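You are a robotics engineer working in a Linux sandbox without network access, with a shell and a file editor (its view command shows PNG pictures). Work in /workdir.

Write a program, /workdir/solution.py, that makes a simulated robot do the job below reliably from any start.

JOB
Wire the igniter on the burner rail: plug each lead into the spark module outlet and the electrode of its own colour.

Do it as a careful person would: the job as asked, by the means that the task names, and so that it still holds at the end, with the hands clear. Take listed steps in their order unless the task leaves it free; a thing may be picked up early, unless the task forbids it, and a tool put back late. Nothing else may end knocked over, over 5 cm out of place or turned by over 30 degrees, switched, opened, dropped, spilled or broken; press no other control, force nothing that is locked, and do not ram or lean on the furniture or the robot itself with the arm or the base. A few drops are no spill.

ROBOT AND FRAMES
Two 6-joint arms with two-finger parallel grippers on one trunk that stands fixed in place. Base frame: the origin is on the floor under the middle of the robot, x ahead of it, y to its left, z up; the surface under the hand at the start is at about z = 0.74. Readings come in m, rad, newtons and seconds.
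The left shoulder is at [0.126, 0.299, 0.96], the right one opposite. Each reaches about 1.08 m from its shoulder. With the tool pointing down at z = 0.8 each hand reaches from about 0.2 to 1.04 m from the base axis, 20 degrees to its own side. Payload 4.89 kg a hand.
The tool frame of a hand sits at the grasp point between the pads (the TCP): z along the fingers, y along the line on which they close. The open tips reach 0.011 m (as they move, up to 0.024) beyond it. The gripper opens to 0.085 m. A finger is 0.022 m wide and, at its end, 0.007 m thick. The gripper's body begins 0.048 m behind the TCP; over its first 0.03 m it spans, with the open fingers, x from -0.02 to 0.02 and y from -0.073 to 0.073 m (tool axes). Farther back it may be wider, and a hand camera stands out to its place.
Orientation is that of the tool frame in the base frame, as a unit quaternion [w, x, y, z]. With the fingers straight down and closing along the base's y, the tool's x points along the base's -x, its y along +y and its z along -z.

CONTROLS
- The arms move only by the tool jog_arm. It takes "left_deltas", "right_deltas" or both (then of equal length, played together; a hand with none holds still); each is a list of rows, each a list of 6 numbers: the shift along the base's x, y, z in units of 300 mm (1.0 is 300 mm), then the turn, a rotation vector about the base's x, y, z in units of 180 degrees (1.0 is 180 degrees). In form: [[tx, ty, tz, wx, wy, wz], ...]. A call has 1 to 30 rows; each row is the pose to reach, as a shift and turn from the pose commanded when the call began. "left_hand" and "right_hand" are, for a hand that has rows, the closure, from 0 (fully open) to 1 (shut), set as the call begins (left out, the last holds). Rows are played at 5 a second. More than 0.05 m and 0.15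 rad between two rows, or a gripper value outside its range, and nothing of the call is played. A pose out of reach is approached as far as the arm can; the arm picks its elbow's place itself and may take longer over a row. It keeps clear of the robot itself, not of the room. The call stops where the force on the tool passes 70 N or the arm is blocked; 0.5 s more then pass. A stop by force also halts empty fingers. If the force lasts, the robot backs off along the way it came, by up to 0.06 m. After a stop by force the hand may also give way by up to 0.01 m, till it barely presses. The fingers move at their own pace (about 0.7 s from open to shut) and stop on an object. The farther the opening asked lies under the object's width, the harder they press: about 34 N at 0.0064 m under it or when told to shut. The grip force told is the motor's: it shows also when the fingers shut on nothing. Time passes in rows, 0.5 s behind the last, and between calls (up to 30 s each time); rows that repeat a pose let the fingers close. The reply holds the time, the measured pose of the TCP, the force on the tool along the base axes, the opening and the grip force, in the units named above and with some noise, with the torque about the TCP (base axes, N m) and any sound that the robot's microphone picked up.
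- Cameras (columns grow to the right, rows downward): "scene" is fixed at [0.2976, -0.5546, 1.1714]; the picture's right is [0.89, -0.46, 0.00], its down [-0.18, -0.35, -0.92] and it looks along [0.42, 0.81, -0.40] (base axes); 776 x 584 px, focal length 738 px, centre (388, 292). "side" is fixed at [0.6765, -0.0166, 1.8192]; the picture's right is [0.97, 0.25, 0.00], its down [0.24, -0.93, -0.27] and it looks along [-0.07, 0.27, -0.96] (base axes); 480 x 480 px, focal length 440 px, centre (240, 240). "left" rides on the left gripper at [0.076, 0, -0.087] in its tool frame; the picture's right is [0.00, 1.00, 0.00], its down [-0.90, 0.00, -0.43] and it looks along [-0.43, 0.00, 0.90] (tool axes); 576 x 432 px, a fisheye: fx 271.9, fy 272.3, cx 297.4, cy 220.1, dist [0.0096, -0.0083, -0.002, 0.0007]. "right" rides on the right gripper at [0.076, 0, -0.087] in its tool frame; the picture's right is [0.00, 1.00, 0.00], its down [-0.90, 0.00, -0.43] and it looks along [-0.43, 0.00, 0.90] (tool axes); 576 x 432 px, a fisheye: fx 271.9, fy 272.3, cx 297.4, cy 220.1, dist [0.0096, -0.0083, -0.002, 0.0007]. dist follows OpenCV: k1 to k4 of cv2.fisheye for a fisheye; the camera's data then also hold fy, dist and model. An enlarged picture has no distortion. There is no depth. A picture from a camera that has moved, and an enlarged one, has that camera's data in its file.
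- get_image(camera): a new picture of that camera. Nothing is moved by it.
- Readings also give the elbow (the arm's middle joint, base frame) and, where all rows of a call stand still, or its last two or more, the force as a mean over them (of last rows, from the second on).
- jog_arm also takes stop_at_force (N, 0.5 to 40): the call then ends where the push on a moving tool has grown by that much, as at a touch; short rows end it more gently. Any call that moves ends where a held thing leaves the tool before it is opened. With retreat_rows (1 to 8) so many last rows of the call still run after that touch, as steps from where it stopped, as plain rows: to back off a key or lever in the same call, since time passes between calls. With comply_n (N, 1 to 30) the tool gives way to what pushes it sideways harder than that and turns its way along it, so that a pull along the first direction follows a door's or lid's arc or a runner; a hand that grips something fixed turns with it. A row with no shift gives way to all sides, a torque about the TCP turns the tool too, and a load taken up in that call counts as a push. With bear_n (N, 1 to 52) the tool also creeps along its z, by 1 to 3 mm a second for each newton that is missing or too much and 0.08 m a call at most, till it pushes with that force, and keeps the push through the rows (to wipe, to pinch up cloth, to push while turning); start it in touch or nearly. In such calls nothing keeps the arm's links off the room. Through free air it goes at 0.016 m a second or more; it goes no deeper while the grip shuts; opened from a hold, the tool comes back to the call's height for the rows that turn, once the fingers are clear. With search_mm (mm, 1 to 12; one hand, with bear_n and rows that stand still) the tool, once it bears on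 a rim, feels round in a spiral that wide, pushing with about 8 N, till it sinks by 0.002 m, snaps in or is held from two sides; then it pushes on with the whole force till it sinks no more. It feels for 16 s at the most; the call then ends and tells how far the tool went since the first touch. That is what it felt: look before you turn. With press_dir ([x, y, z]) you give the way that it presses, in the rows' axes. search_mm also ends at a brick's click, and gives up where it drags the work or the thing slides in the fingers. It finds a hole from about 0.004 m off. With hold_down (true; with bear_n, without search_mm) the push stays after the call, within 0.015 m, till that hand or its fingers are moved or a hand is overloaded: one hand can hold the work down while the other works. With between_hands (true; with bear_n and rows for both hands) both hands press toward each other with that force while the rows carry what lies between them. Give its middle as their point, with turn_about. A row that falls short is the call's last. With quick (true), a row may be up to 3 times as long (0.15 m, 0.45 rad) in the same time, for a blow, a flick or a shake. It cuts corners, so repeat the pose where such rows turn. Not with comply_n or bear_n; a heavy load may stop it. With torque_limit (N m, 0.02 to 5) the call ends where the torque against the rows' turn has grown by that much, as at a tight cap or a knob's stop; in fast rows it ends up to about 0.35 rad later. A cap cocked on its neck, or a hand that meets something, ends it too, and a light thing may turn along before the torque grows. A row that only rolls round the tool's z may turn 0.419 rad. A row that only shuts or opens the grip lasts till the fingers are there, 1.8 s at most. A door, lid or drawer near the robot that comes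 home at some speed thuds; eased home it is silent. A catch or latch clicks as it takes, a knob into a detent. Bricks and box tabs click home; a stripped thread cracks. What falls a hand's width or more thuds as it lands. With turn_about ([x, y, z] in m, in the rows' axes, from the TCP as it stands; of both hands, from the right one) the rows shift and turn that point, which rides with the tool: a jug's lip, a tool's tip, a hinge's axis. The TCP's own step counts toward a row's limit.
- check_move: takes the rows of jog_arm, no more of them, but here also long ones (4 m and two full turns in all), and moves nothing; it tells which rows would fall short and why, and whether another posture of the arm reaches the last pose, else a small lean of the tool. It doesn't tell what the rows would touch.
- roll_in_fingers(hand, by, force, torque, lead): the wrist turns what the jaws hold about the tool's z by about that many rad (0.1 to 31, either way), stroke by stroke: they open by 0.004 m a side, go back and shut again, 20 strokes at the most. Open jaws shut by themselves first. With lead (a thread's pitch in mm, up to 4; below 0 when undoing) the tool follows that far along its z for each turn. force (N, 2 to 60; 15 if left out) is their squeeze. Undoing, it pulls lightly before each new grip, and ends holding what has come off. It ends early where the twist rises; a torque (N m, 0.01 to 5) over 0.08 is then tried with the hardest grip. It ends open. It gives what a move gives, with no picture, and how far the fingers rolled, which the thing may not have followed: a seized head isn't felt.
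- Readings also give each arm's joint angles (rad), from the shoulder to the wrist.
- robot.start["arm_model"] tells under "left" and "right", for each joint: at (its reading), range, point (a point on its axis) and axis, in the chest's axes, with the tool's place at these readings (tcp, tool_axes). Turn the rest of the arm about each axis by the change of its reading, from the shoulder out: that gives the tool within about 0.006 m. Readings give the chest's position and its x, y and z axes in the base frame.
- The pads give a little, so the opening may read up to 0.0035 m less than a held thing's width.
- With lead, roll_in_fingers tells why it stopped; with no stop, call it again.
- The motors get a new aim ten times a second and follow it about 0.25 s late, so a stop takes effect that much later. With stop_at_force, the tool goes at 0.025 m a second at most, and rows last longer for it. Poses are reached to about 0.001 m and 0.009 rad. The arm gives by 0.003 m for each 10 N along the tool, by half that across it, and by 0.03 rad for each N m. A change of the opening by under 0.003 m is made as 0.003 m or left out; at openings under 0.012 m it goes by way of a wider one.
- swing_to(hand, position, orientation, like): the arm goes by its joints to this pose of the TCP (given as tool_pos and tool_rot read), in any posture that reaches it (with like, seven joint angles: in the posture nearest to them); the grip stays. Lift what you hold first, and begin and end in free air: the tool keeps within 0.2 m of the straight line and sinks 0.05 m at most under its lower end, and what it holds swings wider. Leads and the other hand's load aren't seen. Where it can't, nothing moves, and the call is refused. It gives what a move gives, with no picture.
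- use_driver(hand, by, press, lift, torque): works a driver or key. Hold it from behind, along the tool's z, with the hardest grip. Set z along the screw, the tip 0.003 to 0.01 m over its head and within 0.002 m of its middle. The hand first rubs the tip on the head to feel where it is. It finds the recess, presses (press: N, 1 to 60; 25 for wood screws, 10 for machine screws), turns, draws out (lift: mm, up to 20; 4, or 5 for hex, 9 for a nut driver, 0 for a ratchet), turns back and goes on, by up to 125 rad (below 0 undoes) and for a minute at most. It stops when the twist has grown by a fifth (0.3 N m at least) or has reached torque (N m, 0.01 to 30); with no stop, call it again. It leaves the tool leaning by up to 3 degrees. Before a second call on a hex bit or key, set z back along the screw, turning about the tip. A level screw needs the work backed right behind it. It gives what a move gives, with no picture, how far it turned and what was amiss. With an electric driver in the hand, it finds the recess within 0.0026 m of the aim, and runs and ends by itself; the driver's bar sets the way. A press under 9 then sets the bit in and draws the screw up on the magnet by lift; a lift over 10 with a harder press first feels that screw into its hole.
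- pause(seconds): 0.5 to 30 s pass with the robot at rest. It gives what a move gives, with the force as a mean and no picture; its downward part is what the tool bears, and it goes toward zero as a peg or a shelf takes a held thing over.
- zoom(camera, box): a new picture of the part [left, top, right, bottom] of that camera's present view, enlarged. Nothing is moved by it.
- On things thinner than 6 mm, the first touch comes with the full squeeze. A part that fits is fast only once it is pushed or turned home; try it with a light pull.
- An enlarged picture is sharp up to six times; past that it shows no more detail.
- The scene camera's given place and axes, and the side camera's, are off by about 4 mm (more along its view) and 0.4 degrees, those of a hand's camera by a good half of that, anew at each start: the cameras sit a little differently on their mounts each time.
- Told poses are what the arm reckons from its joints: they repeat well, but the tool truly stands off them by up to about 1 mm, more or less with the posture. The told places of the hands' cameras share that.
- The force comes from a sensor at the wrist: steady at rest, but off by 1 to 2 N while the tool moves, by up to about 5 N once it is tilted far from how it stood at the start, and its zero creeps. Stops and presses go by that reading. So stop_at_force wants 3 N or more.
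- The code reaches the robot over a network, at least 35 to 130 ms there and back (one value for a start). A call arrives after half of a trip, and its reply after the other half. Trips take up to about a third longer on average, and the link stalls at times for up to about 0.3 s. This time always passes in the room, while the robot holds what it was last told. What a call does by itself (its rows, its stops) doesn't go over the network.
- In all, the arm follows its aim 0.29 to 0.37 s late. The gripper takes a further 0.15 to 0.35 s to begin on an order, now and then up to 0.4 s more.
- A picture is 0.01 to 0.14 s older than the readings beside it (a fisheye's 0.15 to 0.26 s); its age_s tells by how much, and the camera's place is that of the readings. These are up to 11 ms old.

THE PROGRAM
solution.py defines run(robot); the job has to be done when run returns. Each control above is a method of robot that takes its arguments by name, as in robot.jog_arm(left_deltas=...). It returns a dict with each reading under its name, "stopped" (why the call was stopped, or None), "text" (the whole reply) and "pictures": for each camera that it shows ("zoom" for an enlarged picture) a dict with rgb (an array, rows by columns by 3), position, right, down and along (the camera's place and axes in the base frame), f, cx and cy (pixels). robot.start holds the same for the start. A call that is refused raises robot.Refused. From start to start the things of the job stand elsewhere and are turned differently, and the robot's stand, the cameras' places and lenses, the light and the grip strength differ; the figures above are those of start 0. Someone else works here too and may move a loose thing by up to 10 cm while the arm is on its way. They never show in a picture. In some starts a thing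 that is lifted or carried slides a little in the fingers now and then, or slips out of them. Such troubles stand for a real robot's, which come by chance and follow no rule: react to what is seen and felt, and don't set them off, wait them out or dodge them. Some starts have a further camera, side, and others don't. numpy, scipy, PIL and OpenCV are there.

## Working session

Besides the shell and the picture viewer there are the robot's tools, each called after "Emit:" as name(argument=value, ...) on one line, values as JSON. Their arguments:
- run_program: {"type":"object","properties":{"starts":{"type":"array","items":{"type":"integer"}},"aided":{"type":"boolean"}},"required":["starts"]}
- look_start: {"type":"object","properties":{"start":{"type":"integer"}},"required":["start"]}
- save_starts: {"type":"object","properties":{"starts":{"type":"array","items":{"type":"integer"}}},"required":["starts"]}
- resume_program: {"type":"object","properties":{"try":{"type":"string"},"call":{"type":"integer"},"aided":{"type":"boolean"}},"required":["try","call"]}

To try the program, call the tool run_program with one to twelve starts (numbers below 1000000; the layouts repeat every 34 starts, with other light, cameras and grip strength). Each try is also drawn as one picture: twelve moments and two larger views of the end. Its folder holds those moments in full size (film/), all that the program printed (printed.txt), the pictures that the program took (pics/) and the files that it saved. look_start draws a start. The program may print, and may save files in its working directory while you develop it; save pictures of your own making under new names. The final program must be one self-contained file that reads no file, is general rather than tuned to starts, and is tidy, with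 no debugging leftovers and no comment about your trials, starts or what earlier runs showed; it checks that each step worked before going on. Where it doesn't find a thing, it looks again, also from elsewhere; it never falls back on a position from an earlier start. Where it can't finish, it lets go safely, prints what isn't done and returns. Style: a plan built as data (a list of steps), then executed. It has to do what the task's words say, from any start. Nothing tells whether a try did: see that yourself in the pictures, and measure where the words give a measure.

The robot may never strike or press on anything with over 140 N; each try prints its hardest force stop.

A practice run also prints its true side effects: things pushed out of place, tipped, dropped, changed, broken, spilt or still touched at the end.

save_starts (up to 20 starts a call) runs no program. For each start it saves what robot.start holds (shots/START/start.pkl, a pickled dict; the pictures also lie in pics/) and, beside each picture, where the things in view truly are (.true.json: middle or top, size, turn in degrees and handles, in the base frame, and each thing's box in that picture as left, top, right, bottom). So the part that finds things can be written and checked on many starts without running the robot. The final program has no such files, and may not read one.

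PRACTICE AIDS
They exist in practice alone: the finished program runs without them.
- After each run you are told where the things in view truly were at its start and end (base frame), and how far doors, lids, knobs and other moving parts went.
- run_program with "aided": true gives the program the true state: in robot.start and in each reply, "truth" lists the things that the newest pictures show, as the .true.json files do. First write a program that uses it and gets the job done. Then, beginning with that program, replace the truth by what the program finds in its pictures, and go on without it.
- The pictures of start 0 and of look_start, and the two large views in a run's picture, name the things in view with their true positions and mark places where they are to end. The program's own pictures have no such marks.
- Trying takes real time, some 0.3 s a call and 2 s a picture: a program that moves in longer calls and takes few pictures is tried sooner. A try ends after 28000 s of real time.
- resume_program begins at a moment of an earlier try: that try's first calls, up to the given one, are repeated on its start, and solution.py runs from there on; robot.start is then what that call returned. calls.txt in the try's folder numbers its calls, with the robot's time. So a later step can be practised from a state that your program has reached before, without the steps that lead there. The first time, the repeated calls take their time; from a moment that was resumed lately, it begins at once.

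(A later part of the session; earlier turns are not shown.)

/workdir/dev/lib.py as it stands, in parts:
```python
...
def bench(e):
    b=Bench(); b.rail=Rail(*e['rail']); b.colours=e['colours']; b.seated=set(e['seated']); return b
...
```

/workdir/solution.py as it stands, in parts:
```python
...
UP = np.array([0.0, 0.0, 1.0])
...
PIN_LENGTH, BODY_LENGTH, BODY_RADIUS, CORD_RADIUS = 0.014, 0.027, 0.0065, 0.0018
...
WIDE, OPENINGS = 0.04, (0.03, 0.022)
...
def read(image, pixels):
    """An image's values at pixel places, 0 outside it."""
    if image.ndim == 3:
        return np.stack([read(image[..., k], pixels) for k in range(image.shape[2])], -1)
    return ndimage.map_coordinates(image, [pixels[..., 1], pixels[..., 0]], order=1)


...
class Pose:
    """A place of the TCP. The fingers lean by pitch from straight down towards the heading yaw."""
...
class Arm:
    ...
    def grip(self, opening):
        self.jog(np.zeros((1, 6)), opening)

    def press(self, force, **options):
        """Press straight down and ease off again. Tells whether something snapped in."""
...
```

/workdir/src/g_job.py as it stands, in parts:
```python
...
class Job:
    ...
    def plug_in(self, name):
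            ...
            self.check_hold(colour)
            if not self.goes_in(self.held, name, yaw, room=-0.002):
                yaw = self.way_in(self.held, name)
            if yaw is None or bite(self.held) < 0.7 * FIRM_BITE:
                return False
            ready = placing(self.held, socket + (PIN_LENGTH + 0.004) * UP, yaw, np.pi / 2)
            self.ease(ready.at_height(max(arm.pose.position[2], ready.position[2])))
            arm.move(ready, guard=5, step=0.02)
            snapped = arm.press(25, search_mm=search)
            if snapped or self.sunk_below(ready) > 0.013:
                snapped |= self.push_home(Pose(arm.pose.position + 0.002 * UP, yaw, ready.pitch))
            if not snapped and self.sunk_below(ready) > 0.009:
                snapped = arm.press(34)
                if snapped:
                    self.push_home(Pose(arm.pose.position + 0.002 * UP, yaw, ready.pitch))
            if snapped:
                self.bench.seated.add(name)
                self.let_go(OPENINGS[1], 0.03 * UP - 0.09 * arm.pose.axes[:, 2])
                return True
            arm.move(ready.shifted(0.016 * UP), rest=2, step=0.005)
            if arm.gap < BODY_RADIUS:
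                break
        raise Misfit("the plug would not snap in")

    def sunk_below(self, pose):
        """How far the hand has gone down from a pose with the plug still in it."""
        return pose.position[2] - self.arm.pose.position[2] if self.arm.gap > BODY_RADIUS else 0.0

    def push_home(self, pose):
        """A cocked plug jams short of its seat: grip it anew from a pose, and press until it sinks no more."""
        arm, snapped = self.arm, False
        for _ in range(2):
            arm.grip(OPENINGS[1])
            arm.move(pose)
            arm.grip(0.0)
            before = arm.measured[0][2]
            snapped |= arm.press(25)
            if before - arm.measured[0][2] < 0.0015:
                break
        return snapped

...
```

```bash
cd /workdir && rm -rf dev/src_048 && cp -r src dev/src_048 && sed -i "s/_DEV={'lay':{[^}]*}}/_DEV={}/" dev/hook.py && grep -n "_DEV=" dev/hook.py && ./build.sh final && (python -m pyflakes solution.py 2>&1 | head); awk 'length>120' solution.py | wc -l; grep -nE "open\(|truth|pickle|debug|TODO|start [0-9]|earlier|trial" solution.py; python - <<'E'
import ast,re
s=open('/workdir/solution.py').read(); t=ast.parse(s)
names=set()
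for n in ast.walk(t):
    if isinstance(n,(ast.FunctionDef,ast.ClassDef)): names.add(n.name)
for n in t.body:
    if isinstance(n,ast.Assign):
        for x in ast.walk(n.targets[0]):
            if isinstance(x,ast.Name): names.add(x.id)
    if isinstance(n,(ast.Import,ast.ImportFrom)):
        for a in n.names: names.add(a.asname or a.name)
print('unused:',[n for n in names if len(re.findall(r'\b%s\b'%n,s))<2])
E
sed -n 42,108p src/c_rail.py; sed -n 30,179p src/d_plug.py
```

```text
5:_CAP=2000; _DEV={}
1348 solution.py
python3.13: No module named pyflakes
0
unused: []

def socket_colours(pictures, rail):
    """Which socket of each row has which colour."""
    ring = np.array([0.007 * heading(a) for a in np.linspace(0, 2 * np.pi, 12, endpoint=False)])
    seen = {colour: sum(p.sample(p.strength(colour), rail.sockets[:, None] + ring).mean(1) for p in pictures)
            / len(pictures) for colour in COLOURS}
    found = {}
    for row, members in ROWS.items():
        order = max(permutations(members), key=lambda o: sum(seen[c][k] for c, k in zip(COLOURS, o)))
        found.update({(c, row): k for c, k in zip(COLOURS, order) if seen[c][k] > 0.1})
    return found


def find_holes(picture, rail, colours, reach):
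    """The pixels of the open holes that show within reach of where the rail's pose puts them."""
    step, half = 0.0003, 24
    span = np.arange(-half, half + 1) * step
    pattern = np.clip((np.hypot(*np.meshgrid(span, span)) - HOLE_RADIUS) / 0.001 + 0.5, 0, 1).astype(np.float32)
    count = half + int(reach / step)
    span = np.arange(-count, count + 1) * step
    holes = {}
    for (colour, _), index in colours.items():
        if not picture.shows(rail.sockets[index], 12):
            continue
        patch = picture.sample(picture.strength(colour), rail.to_base(SOCKETS[index] + grid(span, span, [0])[:, :, 0]))
        match = cv2.matchTemplate(patch, pattern, cv2.TM_CCOEFF_NORMED)
        row, column = np.unravel_index(match.argmax(), match.shape)
        window = patch[row:row + 2 * half + 1, column:column + 2 * half + 1]
        if match[row, column] > 0.7 and np.median(window) > 0.15 and 0 < min(row, column) \
                and max(row, column) < len(match) - 1:
            row, column = ndimage.center_of_mass(np.maximum(match - match[row, column] + 0.08, 0))
            shift = np.array([row + half - count, column + half - count, 0]) * step
            holes[index] = picture.project(rail.to_base(SOCKETS[index] + shift))
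    return holes


def fit_rail_and_mount(views, rail):
    """The rail's pose and the error of the camera's mount that together explain all holes seen.

    A view is (picture, tool axes, holes). Also returns the misses, in metres.
    """
    def misses(x):
        sockets = Rail(x[:3], x[3]).sockets
        found = []
        for picture, tool_axes, holes in views:
            rays = picture.rays(list(holes.values())) @ turn(tool_axes @ x[7:]).T
            found.append(np.cross(sockets[list(holes)] - picture.position - tool_axes @ x[4:7], rays))
        return np.concatenate(found)

    def errors(x):
        return np.r_[misses(x).ravel() / 0.0005, x[4:7] / 0.003, x[7:] / 0.004]

    x = least_squares(errors, np.r_[rail.origin, rail.yaw, np.zeros(6)], loss="soft_l1", x_scale=0.001).x
    return Rail(x[:3], x[3]), x[4:], np.linalg.norm(misses(x), axis=1)


def shifted_rail(picture, rail, holes):
    """The rail's pose moved over the table so as to fit the holes of one picture."""
    seen = picture.at_height(list(holes.values()), rail.origin[2])

    def errors(x):
        moved = Rail(rail.origin + [x[0], x[1], 0], rail.yaw + x[2])
        return np.r_[(moved.sockets[list(holes)] - seen)[:, :2].ravel() / 0.0005, x[2] / 0.02]

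    x = least_squares(errors, np.zeros(3), loss="soft_l1", x_scale=0.001).x
    return Rail(rail.origin + [x[0], x[1], 0], rail.yaw + x[2])

    thick = np.zeros(depth.shape, np.uint8)
    thick[rows, columns] = (depth[rows, columns] * distance / picture.focal[0] > 0.0042) & (distance < 0.55)
    _, _, stats, middles = cv2.connectedComponentsWithStats(thick)
    return [picture.rays(middle) for middle, area in zip(middles[1:], stats[1:, 4]) if area > 5]


def along_ray(picture, ray, heights):
    return picture.position + ray * ((heights - picture.position[2]) / ray[2])[:, None]


def filled(picture, colour, fronts, axes, places):
    """The share of places (along the axis, aside of it) on plugs at these poses that have the colour."""
    along, aside = np.array(list(places)).T[..., None]
    fronts, axes = fronts[..., None, :], axes[..., None, :]
    points = fronts + along * axes + aside * unit(np.cross(axes, fronts - picture.position))
    return np.clip((picture.sample(picture.strength(colour), points) - COLOURED) / 0.14 + 0.5, 0, 1).mean(-1)


def likeness(picture, colour, fronts, axes):
    """How well plugs at these poses match the picture: 1 where colour fills them and nothing else."""
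    inside = [(s, t) for s in (0.002, 0.008, 0.014, 0.02, 0.025) for t in (-0.0045, 0, 0.0045)]
    inside += [(s, 0) for s in (0.03, 0.032, 0.034, 0.037, 0.04)]
    outside = [(s, t) for s in (0.002, 0.014, 0.025) for t in (-0.009, 0.009)]
    outside += [(s, t) for s in (0.034, 0.038) for t in (-0.0058, 0.0058)]
    outside += [(s, t) for s in (-0.007, -0.011) for t in (-0.003, 0, 0.003)]
    return filled(picture, colour, fronts, axes, inside) - filled(picture, colour, fronts, axes, outside)


def height_in_socket(pictures, colour, socket):
    """How far over its seat a plug stands in slanting views of a socket, or None if there is no plug."""
    def share(heights, asides):
        return np.mean([filled(picture, colour, socket, UP, product(heights, asides)) for picture in pictures])

    if share((0.018, 0.022, 0.026), (-0.004, 0.0, 0.004)) < 0.5:
        return None
    return next((lift for lift in (0.0, 0.004, 0.008) if share([0.033 + lift], (-0.005, 0.005)) < 0.5), 0.012)


def best_plug(pictures, colour, middles, rises):
    """Of all plugs about these middles, turned any way, the one most like the pictures."""
    way, rise = np.moveaxis(grid(np.radians(np.arange(0, 360, 7.5)), np.radians(rises)).reshape(-1, 2), -1, 0)
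    axes = np.c_[np.cos(way) * np.cos(rise), np.sin(way) * np.cos(rise), np.sin(rise)]
    fronts = np.reshape(middles, (-1, 1, 1, 3)) - axes * np.array([0.011, 0.0135, 0.016])[:, None, None]
    axes = np.broadcast_to(axes, fronts.shape).reshape(-1, 3)
    fronts = fronts.reshape(-1, 3)
    scores = np.mean([likeness(picture, colour, fronts, axes) for picture in pictures], axis=0)
    return scores.max(), Plug(fronts[scores.argmax()], axes[scores.argmax()])


def plug_on_ray(picture, colour, ray, z):
    """The likeliest plug that a single picture shows along a ray, over a table at that height."""
    return best_plug([picture], colour, along_ray(picture, ray, z + np.array([0.011, 0.025, 0.045])), (0, 35, 60))


def outline(picture, plug):
    """Points on the outline of a plug's body and sleeve, with the outward directions in the picture."""
    first = unit(np.cross(plug.axis, plug.front - picture.position))
    angles = np.linspace(0, 2 * np.pi, 72, endpoint=False)[:, None]
    circle = np.cos(angles) * first + np.sin(angles) * np.cross(plug.axis, first)
    parts = []
    for part in (BODY, SLEEVE, PIN):
        points = np.concatenate([plug.at(s) + radius * circle for s, radius in part])
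        points = points[cv2.convexHull(picture.project(points).astype(np.float32), returnPoints=False).ravel()]
        parts.append(np.r_[points, points[:1]])
    hulls = [picture.project(points).astype(np.float32) for points in parts]
    spacing = 0.0007 * picture.focal[0] / np.linalg.norm(plug.middle - picture.position)
    found = []
    for k in (0, 1):
        run = np.r_[0, np.cumsum(np.linalg.norm(np.diff(hulls[k], axis=0), axis=1))]
        for length in np.arange(0.5 * spacing, run[-1], spacing):
            i = np.searchsorted(run, length) - 1
            point = parts[k][i] + (parts[k][i + 1] - parts[k][i]) * (length - run[i]) / (run[i + 1] - run[i])
            dx, dy = unit(hulls[k][i + 1] - hulls[k][i])
            pixel = tuple(map(float, picture.project(point)))
            hidden = any(cv2.pointPolygonTest(hulls[j], pixel, True) > -spacing for j in range(3) if j != k)
            if not hidden and (point - plug.front) @ plug.axis < SLEEVE[-1][0] - 0.001:
                found.append(np.r_[point, dy, -dx])
    return np.array(found)[:, :3], np.array(found)[:, 3:]


def edges(picture, colour, plug, reach, held):
    """Outline points of a plug, each with the normal of a plane through the camera and the true edge."""
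    points, outward = outline(picture, plug)
    if held:
        along = (points - plug.front) @ plug.axis
        aside = (points - plug.front) @ unit(np.cross(plug.axis, plug.front - picture.position))
        free = (along < 0.003) | (np.abs(aside) < 0.0052)
        points, outward = points[free], outward[free]
    scale = picture.focal[0] / np.linalg.norm(plug.middle - picture.position)
    steps = np.arange(-reach * scale - 3, reach * scale + 3.01, 0.5)
    pixels = picture.project(points)
    rgb = read(picture.rgb, pixels[:, None] + steps[:, None] * outward[:, None])
    amount = excess(rgb, colour)
    strength = amount / (rgb.max(2) + 12)
    fall = -ndimage.gaussian_filter1d(amount, 2.0, axis=1, order=1, mode="nearest")
    within = ndimage.shift(strength, (0, 6), order=0, mode="nearest")
    beyond = ndimage.shift(strength, (0, -6), order=0, mode="nearest")
    fall = np.maximum(fall, 0) * np.clip((within - beyond) / 0.15, 0, 1) * (within > COLOURED)
    peak = (fall * np.exp(-0.5 * (steps / steps[-1]) ** 2)).argmax(1)
    near = fall * (np.abs(np.arange(len(steps)) - peak[:, None]) <= 3)
    seen = near.sum(1) > 1.5
    pixels = (pixels + outward * (near @ steps / np.maximum(near.sum(1), 1e-9))[:, None])[seen]
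    tangent = outward[seen] @ [[0, 1], [-1, 0]]
    return points[seen], unit(np.cross(picture.rays(pixels), picture.rays(pixels + tangent))), len(points)


def fit_plug(pictures, colour, plug, held=False, doubt=(0.01, 0.5)):
    """Fit a plug to its outlines. Returns it and the share of each outline that it explains.

    doubt is how far (m, rad) the given pose may be off.
    """
    start = plug
    for reach in (0.003, 0.003, 0.0015, 0.001, 0.0006, 0.0006):
        seen = [edges(picture, colour, plug, reach, held) for picture in pictures]
        points, normals = (np.concatenate([s[k] for s in seen]) for k in (0, 1))
        gaps = [np.sum((s[0] - picture.position) * s[1], 1) for s, picture in zip(seen, pictures)]
        slopes = np.c_[normals, np.cross(points - plug.middle, normals)]
        prior = 1 / np.repeat(doubt, 3)
        drift = np.r_[plug.middle - start.middle, np.cross(start.axis, plug.axis)]
        change = np.zeros(6)
        for _ in range(6):
            misses = np.concatenate(gaps) + slopes @ change
            weights = 1 / 0.0003 / np.sqrt(1 + (misses / (reach / 4)) ** 2)
            change = np.linalg.lstsq(np.r_[slopes * weights[:, None], np.diag(prior)],
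                                     -np.r_[np.concatenate(gaps) * weights, drift * prior], rcond=None)[0]
        plug = plug.moved(change)
    return plug, np.array([np.sum(np.abs(gap) < 0.0005) / s[2] for gap, s in zip(gaps, seen)])


def cord_pieces(pictures, colour, around, z):
    """Straight pieces of cord (middle, direction) that all pictures show round a point and over height z."""
    span = np.arange(-0.12, 0.12, 0.0015)
    points = grid(around[0] + span, around[1] + span, z + span[span >= 0]).reshape(-1, 3)
    for picture in pictures:
        points = points[picture.sample(picture.strength(colour), points) > COLOURED]
    pieces = []
    for point in points[::3]:
        near = points[np.linalg.norm(points - point, axis=1) < PAD]
        middle = near.mean(0)
        if len(near) > 12 and all(np.linalg.norm(middle - other) > 0.004 for other, _ in pieces):
            spread, axes = np.linalg.eigh(np.cov(near.T))
            if spread[2] > 0.005 ** 2 and spread[1] < 0.0025 ** 2:
                pieces.append((middle, axes[:, 2] * np.sign(axes[:, 2] @ (middle - around))))
    return pieces


def crowded(pictures, colour, points):
    """Whether all pictures show one and the same other colour at any of the points."""
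    return any(np.min([p.sample(p.strength(other), points) for p in pictures], axis=0).max() > COLOURED
               for other in COLOURS if other != colour)
```

```bash
cd /workdir && python - <<'E'
p='src/g_job.py'; s=open(p).read()
old=s[s.index("            snapped = arm.press(25, search_mm=search)"):s.index("                self.bench.seated.add(name)")]
s=s.replace(old,"            if self.push_in(ready, search):\n")
old=s[s.index("    def sunk_below"):s.index("        for _ in range(2):\n            arm.grip(OPENINGS[1])")]
new='''    def push_in(self, ready, search):
        """Feel for the hole from a pose just over it, and push the plug in. Tells whether it snapped home."""
        arm = self.arm

        def pin_in(depth):
            return arm.gap > BODY_RADIUS and ready.position[2] - arm.pose.position[2] > depth

        snapped = arm.press(25, search_mm=search)
        if snapped or pin_in(0.013):
            snapped |= self.push_home(ready)
        if not snapped and pin_in(0.009) and arm.press(34):
            self.push_home(ready)
            return True
        return snapped

    def push_home(self, ready):
        """A cocked plug jams short of its seat: grip it anew and straight, and press until it sinks no more."""
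        arm, snapped = self.arm, False
        pose = Pose(arm.pose.position + 0.002 * UP, ready.yaw, ready.pitch)
'''
s=s.replace(old,new); open(p,'w').write(s)
E
./build.sh final; awk 'length>120' solution.py | wc -l; sed -n '/def plug_in/,/putting right/p' solution.py; md5sum solution.py; cp solution.py dev/final_049.py
```

```text
1353 solution.py
0
    def plug_in(self, name):
        """Bring the held plug over its socket and push it in. False if it is held wrongly for that."""
        colour, arm = name[0], self.arm
        yaw = self.way_in(self.held, name)
        if yaw is None or bite(self.held) < FIRM_BITE:
            return False
        self.carry(placing(self.held, self.bench.socket(name) + (HOVER + PIN_LENGTH) * UP, yaw, np.pi / 2))
        socket = self.aim(name)
        for search in (4, 8):
            self.check_hold(colour)
            if not self.goes_in(self.held, name, yaw, room=-0.002):
                yaw = self.way_in(self.held, name)
            if yaw is None or bite(self.held) < 0.7 * FIRM_BITE:
                return False
            ready = placing(self.held, socket + (PIN_LENGTH + 0.004) * UP, yaw, np.pi / 2)
            self.ease(ready.at_height(max(arm.pose.position[2], ready.position[2])))
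            arm.move(ready, guard=5, step=0.02)
            if self.push_in(ready, search):
                self.bench.seated.add(name)
                self.let_go(OPENINGS[1], 0.03 * UP - 0.09 * arm.pose.axes[:, 2])
                return True
            arm.move(ready.shifted(0.016 * UP), rest=2, step=0.005)
            if arm.gap < BODY_RADIUS:
                break
        raise Misfit("the plug would not snap in")

    def push_in(self, ready, search):
        """Feel for the hole from a pose just over it, and push the plug in. Tells whether it snapped home."""
        arm = self.arm

        def pin_in(depth):
            return arm.gap > BODY_RADIUS and ready.position[2] - arm.pose.position[2] > depth

        snapped = arm.press(25, search_mm=search)
        if snapped or pin_in(0.013):
            snapped |= self.push_home(ready)
        if not snapped and pin_in(0.009) and arm.press(34):
            self.push_home(ready)
            return True
        return snapped

    def push_home(self, ready):
        """A cocked plug jams short of its seat: grip it anew and straight, and press until it sinks no more."""
        arm, snapped = self.arm, False
        pose = Pose(arm.pose.position + 0.002 * UP, ready.yaw, ready.pitch)
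        for _ in range(2):
            arm.grip(OPENINGS[1])
            arm.move(pose)
            arm.grip(0.0)
            before = arm.measured[0][2]
            snapped |= arm.press(25)
            if before - arm.measured[0][2] < 0.0015:
                break
        return snapped

    # -------- putting right
a8265a9ee171df8a98a31308d1da8354  solution.py
```

Emit:
run_program(starts=[408,443,478,513,548,583,618,653,688,723,758,793])

```text
start 408: the program ran to its end; ended at 606 s after 289 calls; force stops 0; side effects: none; picture: runs/049_start408/film.png
truly, at the start (base frame, m): yellow igniter lead middle [0.817, 0.678, 0.746]; yellow plug middle [0.716, 0.719, 0.75], turned -100.0 degrees; yellow plug middle [0.708, 0.672, 0.75], turned -100.0 degrees; blue igniter lead middle [0.798, 0.564, 0.746]; blue plug middle [0.697, 0.605, 0.75], turned -100.0 degrees; blue plug middle [0.689, 0.558, 0.75], turned -100.0 degrees; red igniter lead middle [0.701, 0.002, 0.746]; red plug middle [0.594, 0.026, 0.75], turned -90.0 degrees; red plug middle [0.594, -0.022, 0.75], turned -90.0 degrees; green igniter lead middle [0.701, -0.114, 0.746]; green plug middle [0.594, -0.09, 0.75], turned -90.0 degrees; green plug middle [0.594, -0.138, 0.75], turned -90.0 degrees; second lead tray middle [0.668, -0.056, 0.747], turned -90.0 degrees; burner rail middle [0.726, 0.288, 0.766], turned -80.0 degrees; first lead tray middle [0.775, 0.626, 0.747], turned -100.0 degrees
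truly, at the end (base frame, m): yellow igniter lead middle [0.754, 0.255, 0.817]; yellow plug middle [0.726, 0.327, 0.803], turned -136.0 degrees; yellow plug middle [0.671, 0.226, 0.803], turned -71.0 degrees; blue igniter lead middle [0.725, 0.181, 0.806]; blue plug middle [0.753, 0.177, 0.803], turned -124.0 degrees; blue plug middle [0.665, 0.26, 0.803], turned -77.0 degrees; red igniter lead middle [0.734, 0.333, 0.846]; red plug middle [0.659, 0.293, 0.803], turned -75.0 degrees; red plug middle [0.712, 0.402, 0.803], turned -53.0 degrees; green igniter lead middle [0.746, 0.323, 0.856]; green plug middle [0.652, 0.327, 0.803], turned -84.0 degrees; green plug middle [0.74, 0.252, 0.803], turned -61.0 degrees; burner rail middle [0.726, 0.288, 0.766], turned -80.0 degrees
All four leads are plugged in at both ends.

start 443: the program ran to its end; ended at 674 s after 304 calls; force stops 0; side effects: none; picture: runs/049_start443/film.png
truly, at the start (base frame, m): yellow igniter lead middle [0.715, 0.794, 0.746]; yellow plug middle [0.61, 0.821, 0.75], turned -92.0 degrees; yellow plug middle [0.608, 0.773, 0.75], turned -92.0 degrees; blue igniter lead middle [0.711, 0.678, 0.746]; blue plug middle [0.606, 0.705, 0.75], turned -92.0 degrees; blue plug middle [0.604, 0.657, 0.75], turned -92.0 degrees; red igniter lead middle [0.779, 0.088, 0.746]; red plug middle [0.681, 0.136, 0.75], turned -104.0 degrees; red plug middle [0.67, 0.089, 0.75], turned -104.0 degrees; green igniter lead middle [0.751, -0.025, 0.746]; green plug middle [0.654, 0.023, 0.75], turned -104.0 degrees; green plug middle [0.642, -0.024, 0.75], turned -104.0 degrees; second lead tray middle [0.733, 0.039, 0.747], turned -104.0 degrees; burner rail middle [0.67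, 0.389, 0.766], turned -97.0 degrees
truly, at the end (base frame, m): yellow igniter lead middle [0.694, 0.359, 0.815]; yellow plug middle [0.682, 0.426, 0.803], turned -126.0 degrees; yellow plug middle [0.599, 0.346, 0.803], turned -100.0 degrees; blue igniter lead middle [0.669, 0.332, 0.806]; blue plug middle [0.664, 0.275, 0.803], turned -142.0 degrees; blue plug middle [0.603, 0.38, 0.803], turned -102.0 degrees; red igniter lead middle [0.693, 0.432, 0.828]; red plug middle [0.608, 0.414, 0.803], turned -93.0 degrees; red plug middle [0.69, 0.502, 0.803], turned -79.0 degrees; green igniter lead middle [0.685, 0.437, 0.835]; green plug middle [0.612, 0.448, 0.803], turned -97.0 degrees; green plug middle [0.673, 0.351, 0.803], turned 92.0 degrees; burner rail middle [0.67, 0.389, 0.766], turned -97.0 degrees
All four leads are plugged in at both ends.

start 478: the program ran to its end; ended at 741 s after 340 calls; force stops 0; side effects: none; picture: runs/049_start478/film.png
truly, at the start (base frame, m): yellow igniter lead middle [0.8, 0.795, 0.746]; yellow plug middle [0.692, 0.777, 0.75], turned -68.0 degrees; yellow plug middle [0.71, 0.732, 0.75], turned -68.0 degrees; blue igniter lead middle [0.843, 0.687, 0.746]; blue plug middle [0.736, 0.669, 0.75], turned -68.0 degrees; blue plug middle [0.754, 0.625, 0.75], turned -68.0 degrees; red igniter lead middle [0.771, 0.104, 0.746]; red plug middle [0.663, 0.115, 0.75], turned -84.0 degrees; red plug middle [0.668, 0.068, 0.75], turned -84.0 degrees; green igniter lead middle [0.784, -0.012, 0.746]; green plug middle [0.676, 0.0, 0.75], turned -84.0 degrees; green plug middle [0.681, -0.048, 0.75], turned -84.0 degrees; second lead tray middle [0.745, 0.042, 0.747], turned -84.0 degrees
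truly, at the end (base frame, m): yellow igniter lead middle [0.715, 0.341, 0.833]; yellow plug middle [0.695, 0.415, 0.803], turned -133.0 degrees; yellow plug middle [0.621, 0.327, 0.803], turned -92.0 degrees; blue igniter lead middle [0.698, 0.336, 0.814]; blue plug middle [0.692, 0.263, 0.803], turned -57.0 degrees; blue plug middle [0.621, 0.361, 0.803], turned -88.0 degrees; red igniter lead middle [0.706, 0.417, 0.841]; red plug middle [0.622, 0.395, 0.803], turned -84.0 degrees; red plug middle [0.696, 0.491, 0.803], turned -96.0 degrees; green igniter lead middle [0.711, 0.407, 0.866]; green plug middle [0.623, 0.429, 0.803], turned -96.0 degrees; green plug middle [0.694, 0.339, 0.803], turned -113.0 degrees; burner rail middle [0.687, 0.377, 0.766], turned -91.0 degrees
All four leads are plugged in at both ends.

start 513: the program ran to its end; ended at 711 s after 349 calls; force stops 0; side effects: none; picture: runs/049_start513/film.png
truly, at the start (base frame, m): yellow igniter lead middle [0.823, 0.778, 0.746]; yellow plug middle [0.727, 0.83, 0.75], turned -106.0 degrees; yellow plug middle [0.714, 0.784, 0.75], turned -106.0 degrees; blue igniter lead middle [0.79, 0.667, 0.746]; blue plug middle [0.695, 0.719, 0.75], turned -106.0 degrees; blue plug middle [0.682, 0.673, 0.75], turned -106.0 degrees; red igniter lead middle [0.852, 0.106, 0.746]; red plug middle [0.758, 0.161, 0.75], turned -108.0 degrees; red plug middle [0.744, 0.116, 0.75], turned -108.0 degrees; green igniter lead middle [0.817, -0.004, 0.746]; green plug middle [0.723, 0.051, 0.75], turned -108.0 degrees; green plug middle [0.708, 0.005, 0.75], turned -108.0 degrees; burner rail middle [0.713, 0.396, 0.766], turned -89.0 degrees; first lead tray middle [0.775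, 0.731, 0.747], turned -106.0 degrees
truly, at the end (base frame, m): yellow igniter lead middle [0.74, 0.37, 0.816]; yellow plug middle [0.719, 0.434, 0.803], turned -98.0 degrees; yellow plug middle [0.648, 0.344, 0.803], turned -93.0 degrees; blue igniter lead middle [0.706, 0.298, 0.804]; blue plug middle [0.721, 0.282, 0.803], turned -112.0 degrees; blue plug middle [0.647, 0.379, 0.803], turned -92.0 degrees; red igniter lead middle [0.732, 0.439, 0.834]; red plug middle [0.648, 0.413, 0.803], turned -89.0 degrees; red plug middle [0.718, 0.51, 0.803], turned -115.0 degrees; green igniter lead middle [0.741, 0.427, 0.851]; green plug middle [0.647, 0.447, 0.803], turned -91.0 degrees; green plug middle [0.72, 0.358, 0.803], turned -85.0 degrees; burner rail middle [0.713, 0.396, 0.766], turned -89.0 degrees
All four leads are plugged in at both ends.

start 548: the program ran to its end; ended at 761 s after 335 calls; force stops 0; side effects: none; picture: runs/049_start548/film.png
truly, at the start (base frame, m): yellow igniter lead middle [0.803, 0.785, 0.746]; yellow plug middle [0.704, 0.832, 0.75], turned -103.0 degrees; yellow plug middle [0.694, 0.786, 0.75], turned -103.0 degrees; blue igniter lead middle [0.776, 0.672, 0.746]; blue plug middle [0.678, 0.719, 0.75], turned -103.0 degrees; blue plug middle [0.667, 0.673, 0.75], turned -103.0 degrees; red igniter lead middle [0.766, 0.087, 0.746]; red plug middle [0.677, 0.151, 0.75], turned -113.0 degrees; red plug middle [0.659, 0.107, 0.75], turned -113.0 degrees; green igniter lead middle [0.72, -0.019, 0.746]; green plug middle [0.632, 0.045, 0.75], turned -113.0 degrees; green plug middle [0.613, 0.0, 0.75], turned -113.0 degrees; second lead tray middle [0.713, 0.047, 0.747], turned -113.0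 degrees
truly, at the end (base frame, m): yellow igniter lead middle [0.715, 0.367, 0.813]; yellow plug middle [0.701, 0.441, 0.803], turned -120.0 degrees; yellow plug middle [0.626, 0.355, 0.803], turned -92.0 degrees; blue igniter lead middle [0.701, 0.323, 0.819]; blue plug middle [0.696, 0.29, 0.803], turned -107.0 degrees; blue plug middle [0.627, 0.389, 0.803], turned -97.0 degrees; red igniter lead middle [0.709, 0.453, 0.827]; red plug middle [0.629, 0.423, 0.803], turned -89.0 degrees; red plug middle [0.704, 0.517, 0.803], turned -80.0 degrees; green igniter lead middle [0.699, 0.456, 0.834]; green plug middle [0.63, 0.457, 0.803], turned -90.0 degrees; green plug middle [0.699, 0.366, 0.803], turned 78.0 degrees; burner rail middle [0.693, 0.404, 0.766], turned -92.0 degrees
All four leads are plugged in at both ends.

start 583: the program ran to its end; ended at 617 s after 289 calls; force stops 0; side effects: none; picture: runs/049_start583/film.png
truly, at the start (base frame, m): yellow igniter lead middle [0.743, 0.746, 0.746]; yellow plug middle [0.637, 0.772, 0.75], turned -91.0 degrees; yellow plug middle [0.636, 0.724, 0.75], turned -91.0 degrees; blue igniter lead middle [0.741, 0.63, 0.746]; blue plug middle [0.635, 0.656, 0.75], turned -91.0 degrees; blue plug middle [0.634, 0.608, 0.75], turned -91.0 degrees; red igniter lead middle [0.744, 0.123, 0.746]; red plug middle [0.638, 0.15, 0.75], turned -92.0 degrees; red plug middle [0.636, 0.102, 0.75], turned -92.0 degrees; green igniter lead middle [0.74, 0.007, 0.746]; green plug middle [0.634, 0.034, 0.75], turned -92.0 degrees; green plug middle [0.633, -0.014, 0.75], turned -92.0 degrees; second lead tray middle [0.709, 0.066, 0.747], turned -92.0 degrees; burner rail middle [0.699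, 0.376, 0.766], turned -91.0 degrees
truly, at the end (base frame, m): yellow igniter lead middle [0.725, 0.342, 0.823]; yellow plug middle [0.706, 0.414, 0.803], turned -134.0 degrees; yellow plug middle [0.632, 0.327, 0.803], turned -94.0 degrees; blue igniter lead middle [0.703, 0.307, 0.809]; blue plug middle [0.703, 0.262, 0.803], turned -143.0 degrees; blue plug middle [0.633, 0.361, 0.803], turned -90.0 degrees; red igniter lead middle [0.716, 0.417, 0.838]; red plug middle [0.634, 0.395, 0.803], turned -91.0 degrees; red plug middle [0.708, 0.49, 0.803], turned -59.0 degrees; green igniter lead middle [0.723, 0.407, 0.865]; green plug middle [0.635, 0.429, 0.803], turned -92.0 degrees; green plug middle [0.705, 0.338, 0.803], turned -98.0 degrees; burner rail middle [0.699, 0.376, 0.766], turned -91.0 degrees
All four leads are plugged in at both ends.

start 618: the program ran to its end; ended at 643 s after 307 calls; force stops 0; side effects: none; picture: runs/049_start618/film.png
truly, at the start (base frame, m): yellow igniter lead middle [0.84, 0.666, 0.746]; yellow plug middle [0.734, 0.688, 0.75], turned -89.0 degrees; yellow plug middle [0.734, 0.64, 0.75], turned -89.0 degrees; blue igniter lead middle [0.842, 0.55, 0.746]; blue plug middle [0.735, 0.572, 0.75], turned -89.0 degrees; blue plug middle [0.736, 0.524, 0.75], turned -89.0 degrees; red igniter lead middle [0.815, 0.028, 0.746]; red plug middle [0.708, 0.051, 0.75], turned -90.0 degrees; red plug middle [0.708, 0.004, 0.75], turned -90.0 degrees; green igniter lead middle [0.814, -0.089, 0.746]; green plug middle [0.708, -0.064, 0.75], turned -90.0 degrees; green plug middle [0.708, -0.113, 0.75], turned -90.0 degrees; second lead tray middle [0.782, -0.031, 0.747], turned -90.0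 degrees
truly, at the end (base frame, m): yellow igniter lead middle [0.772, 0.267, 0.814]; yellow plug middle [0.747, 0.333, 0.803], turned -77.0 degrees; yellow plug middle [0.685, 0.237, 0.803], turned -85.0 degrees; blue igniter lead middle [0.741, 0.189, 0.803]; blue plug middle [0.764, 0.182, 0.803], turned -102.0 degrees; blue plug middle [0.681, 0.271, 0.803], turned -88.0 degrees; red igniter lead middle [0.757, 0.338, 0.837]; red plug middle [0.678, 0.305, 0.803], turned -85.0 degrees; red plug middle [0.739, 0.409, 0.803], turned -31.0 degrees; green igniter lead middle [0.767, 0.331, 0.857]; green plug middle [0.674, 0.338, 0.803], turned -75.0 degrees; green plug middle [0.756, 0.258, 0.803], turned -76.0 degrees; burner rail middle [0.744, 0.295, 0.766], turned -84.0 degrees
All four leads are plugged in at both ends.

start 653: the program ran to its end; ended at 588 s after 291 calls; force stops 0; side effects: none; picture: runs/049_start653/film.png
truly, at the start (base frame, m): yellow igniter lead middle [0.791, 0.721, 0.746]; yellow plug middle [0.687, 0.756, 0.75], turned -96.0 degrees; yellow plug middle [0.682, 0.708, 0.75], turned -96.0 degrees; blue igniter lead middle [0.778, 0.605, 0.746]; blue plug middle [0.675, 0.64, 0.75], turned -96.0 degrees; blue plug middle [0.67, 0.593, 0.75], turned -96.0 degrees; red igniter lead middle [0.782, 0.083, 0.746]; red plug middle [0.675, 0.101, 0.75], turned -87.0 degrees; red plug middle [0.677, 0.054, 0.75], turned -87.0 degrees; green igniter lead middle [0.788, -0.033, 0.746]; green plug middle [0.68, -0.014, 0.75], turned -87.0 degrees; green plug middle [0.683, -0.062, 0.75], turned -87.0 degrees; second lead tray middle [0.753, 0.023, 0.747], turned -87.0 degrees; burner rail middle [0.718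, 0.342, 0.766], turned -80.0 degrees
truly, at the end (base frame, m): yellow igniter lead middle [0.75, 0.31, 0.829]; yellow plug middle [0.718, 0.381, 0.803], turned -88.0 degrees; yellow plug middle [0.662, 0.281, 0.803], turned -81.0 degrees; blue igniter lead middle [0.745, 0.261, 0.822]; blue plug middle [0.744, 0.231, 0.803], turned -93.0 degrees; blue plug middle [0.657, 0.315, 0.803], turned -83.0 degrees; red igniter lead middle [0.726, 0.398, 0.827]; red plug middle [0.651, 0.348, 0.803], turned -75.0 degrees; red plug middle [0.705, 0.456, 0.803], turned -54.0 degrees; green igniter lead middle [0.736, 0.376, 0.865]; green plug middle [0.645, 0.381, 0.803], turned -80.0 degrees; green plug middle [0.732, 0.306, 0.803], turned -89.0 degrees; burner rail middle [0.718, 0.342, 0.766], turned -80.0 degrees
All four leads are plugged in at both ends.

start 688: the program ran to its end; ended at 737 s after 328 calls; force stops 0; side effects: none; picture: runs/049_start688/film.png
truly, at the start (base frame, m): yellow igniter lead middle [0.786, 0.793, 0.746]; yellow plug middle [0.677, 0.795, 0.75], turned -78.0 degrees; yellow plug middle [0.687, 0.748, 0.75], turned -78.0 degrees; blue igniter lead middle [0.809, 0.679, 0.746]; blue plug middle [0.701, 0.681, 0.75], turned -78.0 degrees; blue plug middle [0.71, 0.634, 0.75], turned -78.0 degrees; red igniter lead middle [0.76, 0.101, 0.746]; red plug middle [0.653, 0.121, 0.75], turned -88.0 degrees; red plug middle [0.654, 0.073, 0.75], turned -88.0 degrees; green igniter lead middle [0.764, -0.015, 0.746]; green plug middle [0.657, 0.005, 0.75], turned -88.0 degrees; green plug middle [0.658, -0.043, 0.75], turned -88.0 degrees; burner rail middle [0.668, 0.384, 0.766], turned -84.0 degrees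; second lead tray middle [0.729, 0.042, 0.747], turned -88.0 degrees; first lead tray middle [0.766, 0.729, 0.747], turned -78.0 degrees
truly, at the end (base frame, m): yellow igniter lead middle [0.695, 0.355, 0.815]; yellow plug middle [0.672, 0.423, 0.803], turned -115.0 degrees; yellow plug middle [0.608, 0.327, 0.803], turned -87.0 degrees; blue igniter lead middle [0.645, 0.27, 0.805]; blue plug middle [0.686, 0.271, 0.803], turned -98.0 degrees; blue plug middle [0.605, 0.361, 0.803], turned -92.0 degrees; red igniter lead middle [0.682, 0.426, 0.835]; red plug middle [0.602, 0.395, 0.803], turned -91.0 degrees; red plug middle [0.664, 0.498, 0.803], turned -77.0 degrees; green igniter lead middle [0.69, 0.412, 0.866]; green plug middle [0.599, 0.428, 0.803], turned -85.0 degrees; green plug middle [0.679, 0.347, 0.803], turned -107.0 degrees; burner rail middle [0.668, 0.384, 0.766], turned -84.0 degrees
blue electrode: the fingers shut to 0.0000 m, not to 0.013 m
All four leads are plugged in at both ends.

start 723: the program ran to its end; ended at 595 s after 291 calls; force stops 0; side effects: none; picture: runs/049_start723/film.png
truly, at the start (base frame, m): yellow igniter lead middle [0.827, 0.731, 0.746]; yellow plug middle [0.719, 0.749, 0.75], turned -87.0 degrees; yellow plug middle [0.722, 0.701, 0.75], turned -87.0 degrees; blue igniter lead middle [0.833, 0.616, 0.746]; blue plug middle [0.726, 0.633, 0.75], turned -87.0 degrees; blue plug middle [0.729, 0.585, 0.75], turned -87.0 degrees; red igniter lead middle [0.81, 0.084, 0.746]; red plug middle [0.701, 0.087, 0.75], turned -79.0 degrees; red plug middle [0.71, 0.04, 0.75], turned -79.0 degrees; green igniter lead middle [0.832, -0.03, 0.746]; green plug middle [0.723, -0.027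, 0.75], turned -79.0 degrees; green plug middle [0.732, -0.074, 0.75], turned -79.0 degrees; second lead tray middle [0.789, 0.021, 0.747], turned -79.0 degrees
truly, at the end (base frame, m): yellow igniter lead middle [0.73, 0.318, 0.817]; yellow plug middle [0.704, 0.385, 0.803], turned -123.0 degrees; yellow plug middle [0.643, 0.288, 0.803], turned -85.0 degrees; blue igniter lead middle [0.683, 0.237, 0.806]; blue plug middle [0.722, 0.234, 0.803], turned -111.0 degrees; blue plug middle [0.639, 0.322, 0.803], turned -91.0 degrees; red igniter lead middle [0.714, 0.389, 0.834]; red plug middle [0.635, 0.356, 0.803], turned -81.0 degrees; red plug middle [0.695, 0.461, 0.803], turned -70.0 degrees; green igniter lead middle [0.725, 0.378, 0.862]; green plug middle [0.631, 0.39, 0.803], turned -82.0 degrees; green plug middle [0.713, 0.31, 0.803], turned -88.0 degrees; burner rail middle [0.702, 0.347, 0.766], turned -83.0 degrees
All four leads are plugged in at both ends.

start 758: the program ran to its end; ended at 678 s after 314 calls; force stops 0; side effects: none; picture: runs/049_start758/film.png
truly, at the start (base frame, m): yellow igniter lead middle [0.749, 0.796, 0.746]; yellow plug middle [0.647, 0.832, 0.75], turned -97.0 degrees; yellow plug middle [0.641, 0.785, 0.75], turned -97.0 degrees; blue igniter lead middle [0.735, 0.681, 0.746]; blue plug middle [0.632, 0.717, 0.75], turned -97.0 degrees; blue plug middle [0.626, 0.67, 0.75], turned -97.0 degrees; red igniter lead middle [0.747, 0.119, 0.746]; red plug middle [0.644, 0.154, 0.75], turned -96.0 degrees; red plug middle [0.639, 0.107, 0.75], turned -97.0 degrees; green igniter lead middle [0.734, 0.003, 0.746]; green plug middle [0.631, 0.039, 0.75], turned -96.0 degrees; green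 plug middle [0.625, -0.009, 0.75], turned -97.0 degrees; second lead tray middle [0.708, 0.065, 0.747], turned -97.0 degrees; first lead tray middle [0.71, 0.742, 0.747], turned -97.0 degrees
truly, at the end (base frame, m): yellow igniter lead middle [0.78, 0.348, 0.832]; yellow plug middle [0.755, 0.422, 0.803], turned -137.0 degrees; yellow plug middle [0.687, 0.33, 0.803], turned -94.0 degrees; blue igniter lead middle [0.763, 0.34, 0.812]; blue plug middle [0.762, 0.27, 0.803], turned -129.0 degrees; blue plug middle [0.686, 0.364, 0.803], turned -97.0 degrees; red igniter lead middle [0.765, 0.426, 0.845]; red plug middle [0.684, 0.398, 0.803], turned -85.0 degrees; red plug middle [0.752, 0.498, 0.803], turned -43.0 degrees; green igniter lead middle [0.773, 0.417, 0.861]; green plug middle [0.683, 0.432, 0.803], turned -86.0 degrees; green plug middle [0.759, 0.346, 0.803], turned -76.0 degrees; burner rail middle [0.75, 0.384, 0.766], turned -87.0 degrees
All four leads are plugged in at both ends.

start 793: the program ran to its end; ended at 676 s after 308 calls; force stops 0; side effects: none; picture: runs/049_start793/film.png
truly, at the start (base frame, m): yellow igniter lead middle [0.742, 0.81, 0.746]; yellow plug middle [0.633, 0.808, 0.75], turned -77.0 degrees; yellow plug middle [0.644, 0.762, 0.75], turned -77.0 degrees; blue igniter lead middle [0.768, 0.697, 0.746]; blue plug middle [0.659, 0.695, 0.75], turned -77.0 degrees; blue plug middle [0.67, 0.649, 0.75], turned -77.0 degrees; red igniter lead middle [0.771, 0.129, 0.746]; red plug middle [0.662, 0.128, 0.75], turned -77.0 degrees; red plug middle [0.673, 0.081, 0.75], turned -77.0 degrees; green igniter lead middle [0.797, 0.015, 0.746]; green plug middle [0.688, 0.015, 0.75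], turned -77.0 degrees; green plug middle [0.699, -0.032, 0.75], turned -77.0 degrees; burner rail middle [0.683, 0.396, 0.766], turned -95.0 degrees; second lead tray middle [0.753, 0.065, 0.747], turned -77.0 degrees
truly, at the end (base frame, m): yellow igniter lead middle [0.707, 0.363, 0.818]; yellow plug middle [0.693, 0.434, 0.803], turned -133.0 degrees; yellow plug middle [0.613, 0.351, 0.803], turned -96.0 degrees; blue igniter lead middle [0.683, 0.338, 0.804]; blue plug middle [0.679, 0.282, 0.803], turned -138.0 degrees; blue plug middle [0.616, 0.385, 0.803], turned -106.0 degrees; red igniter lead middle [0.704, 0.437, 0.831]; red plug middle [0.619, 0.419, 0.803], turned -103.0 degrees; red plug middle [0.7, 0.509, 0.803], turned -74.0 degrees; green igniter lead middle [0.696, 0.445, 0.841]; green plug middle [0.622, 0.453, 0.803], turned -95.0 degrees; green plug middle [0.686, 0.358, 0.803], turned 99.0 degrees; burner rail middle [0.683, 0.396, 0.766], turned -95.0 degrees
All four leads are plugged in at both ends.
```

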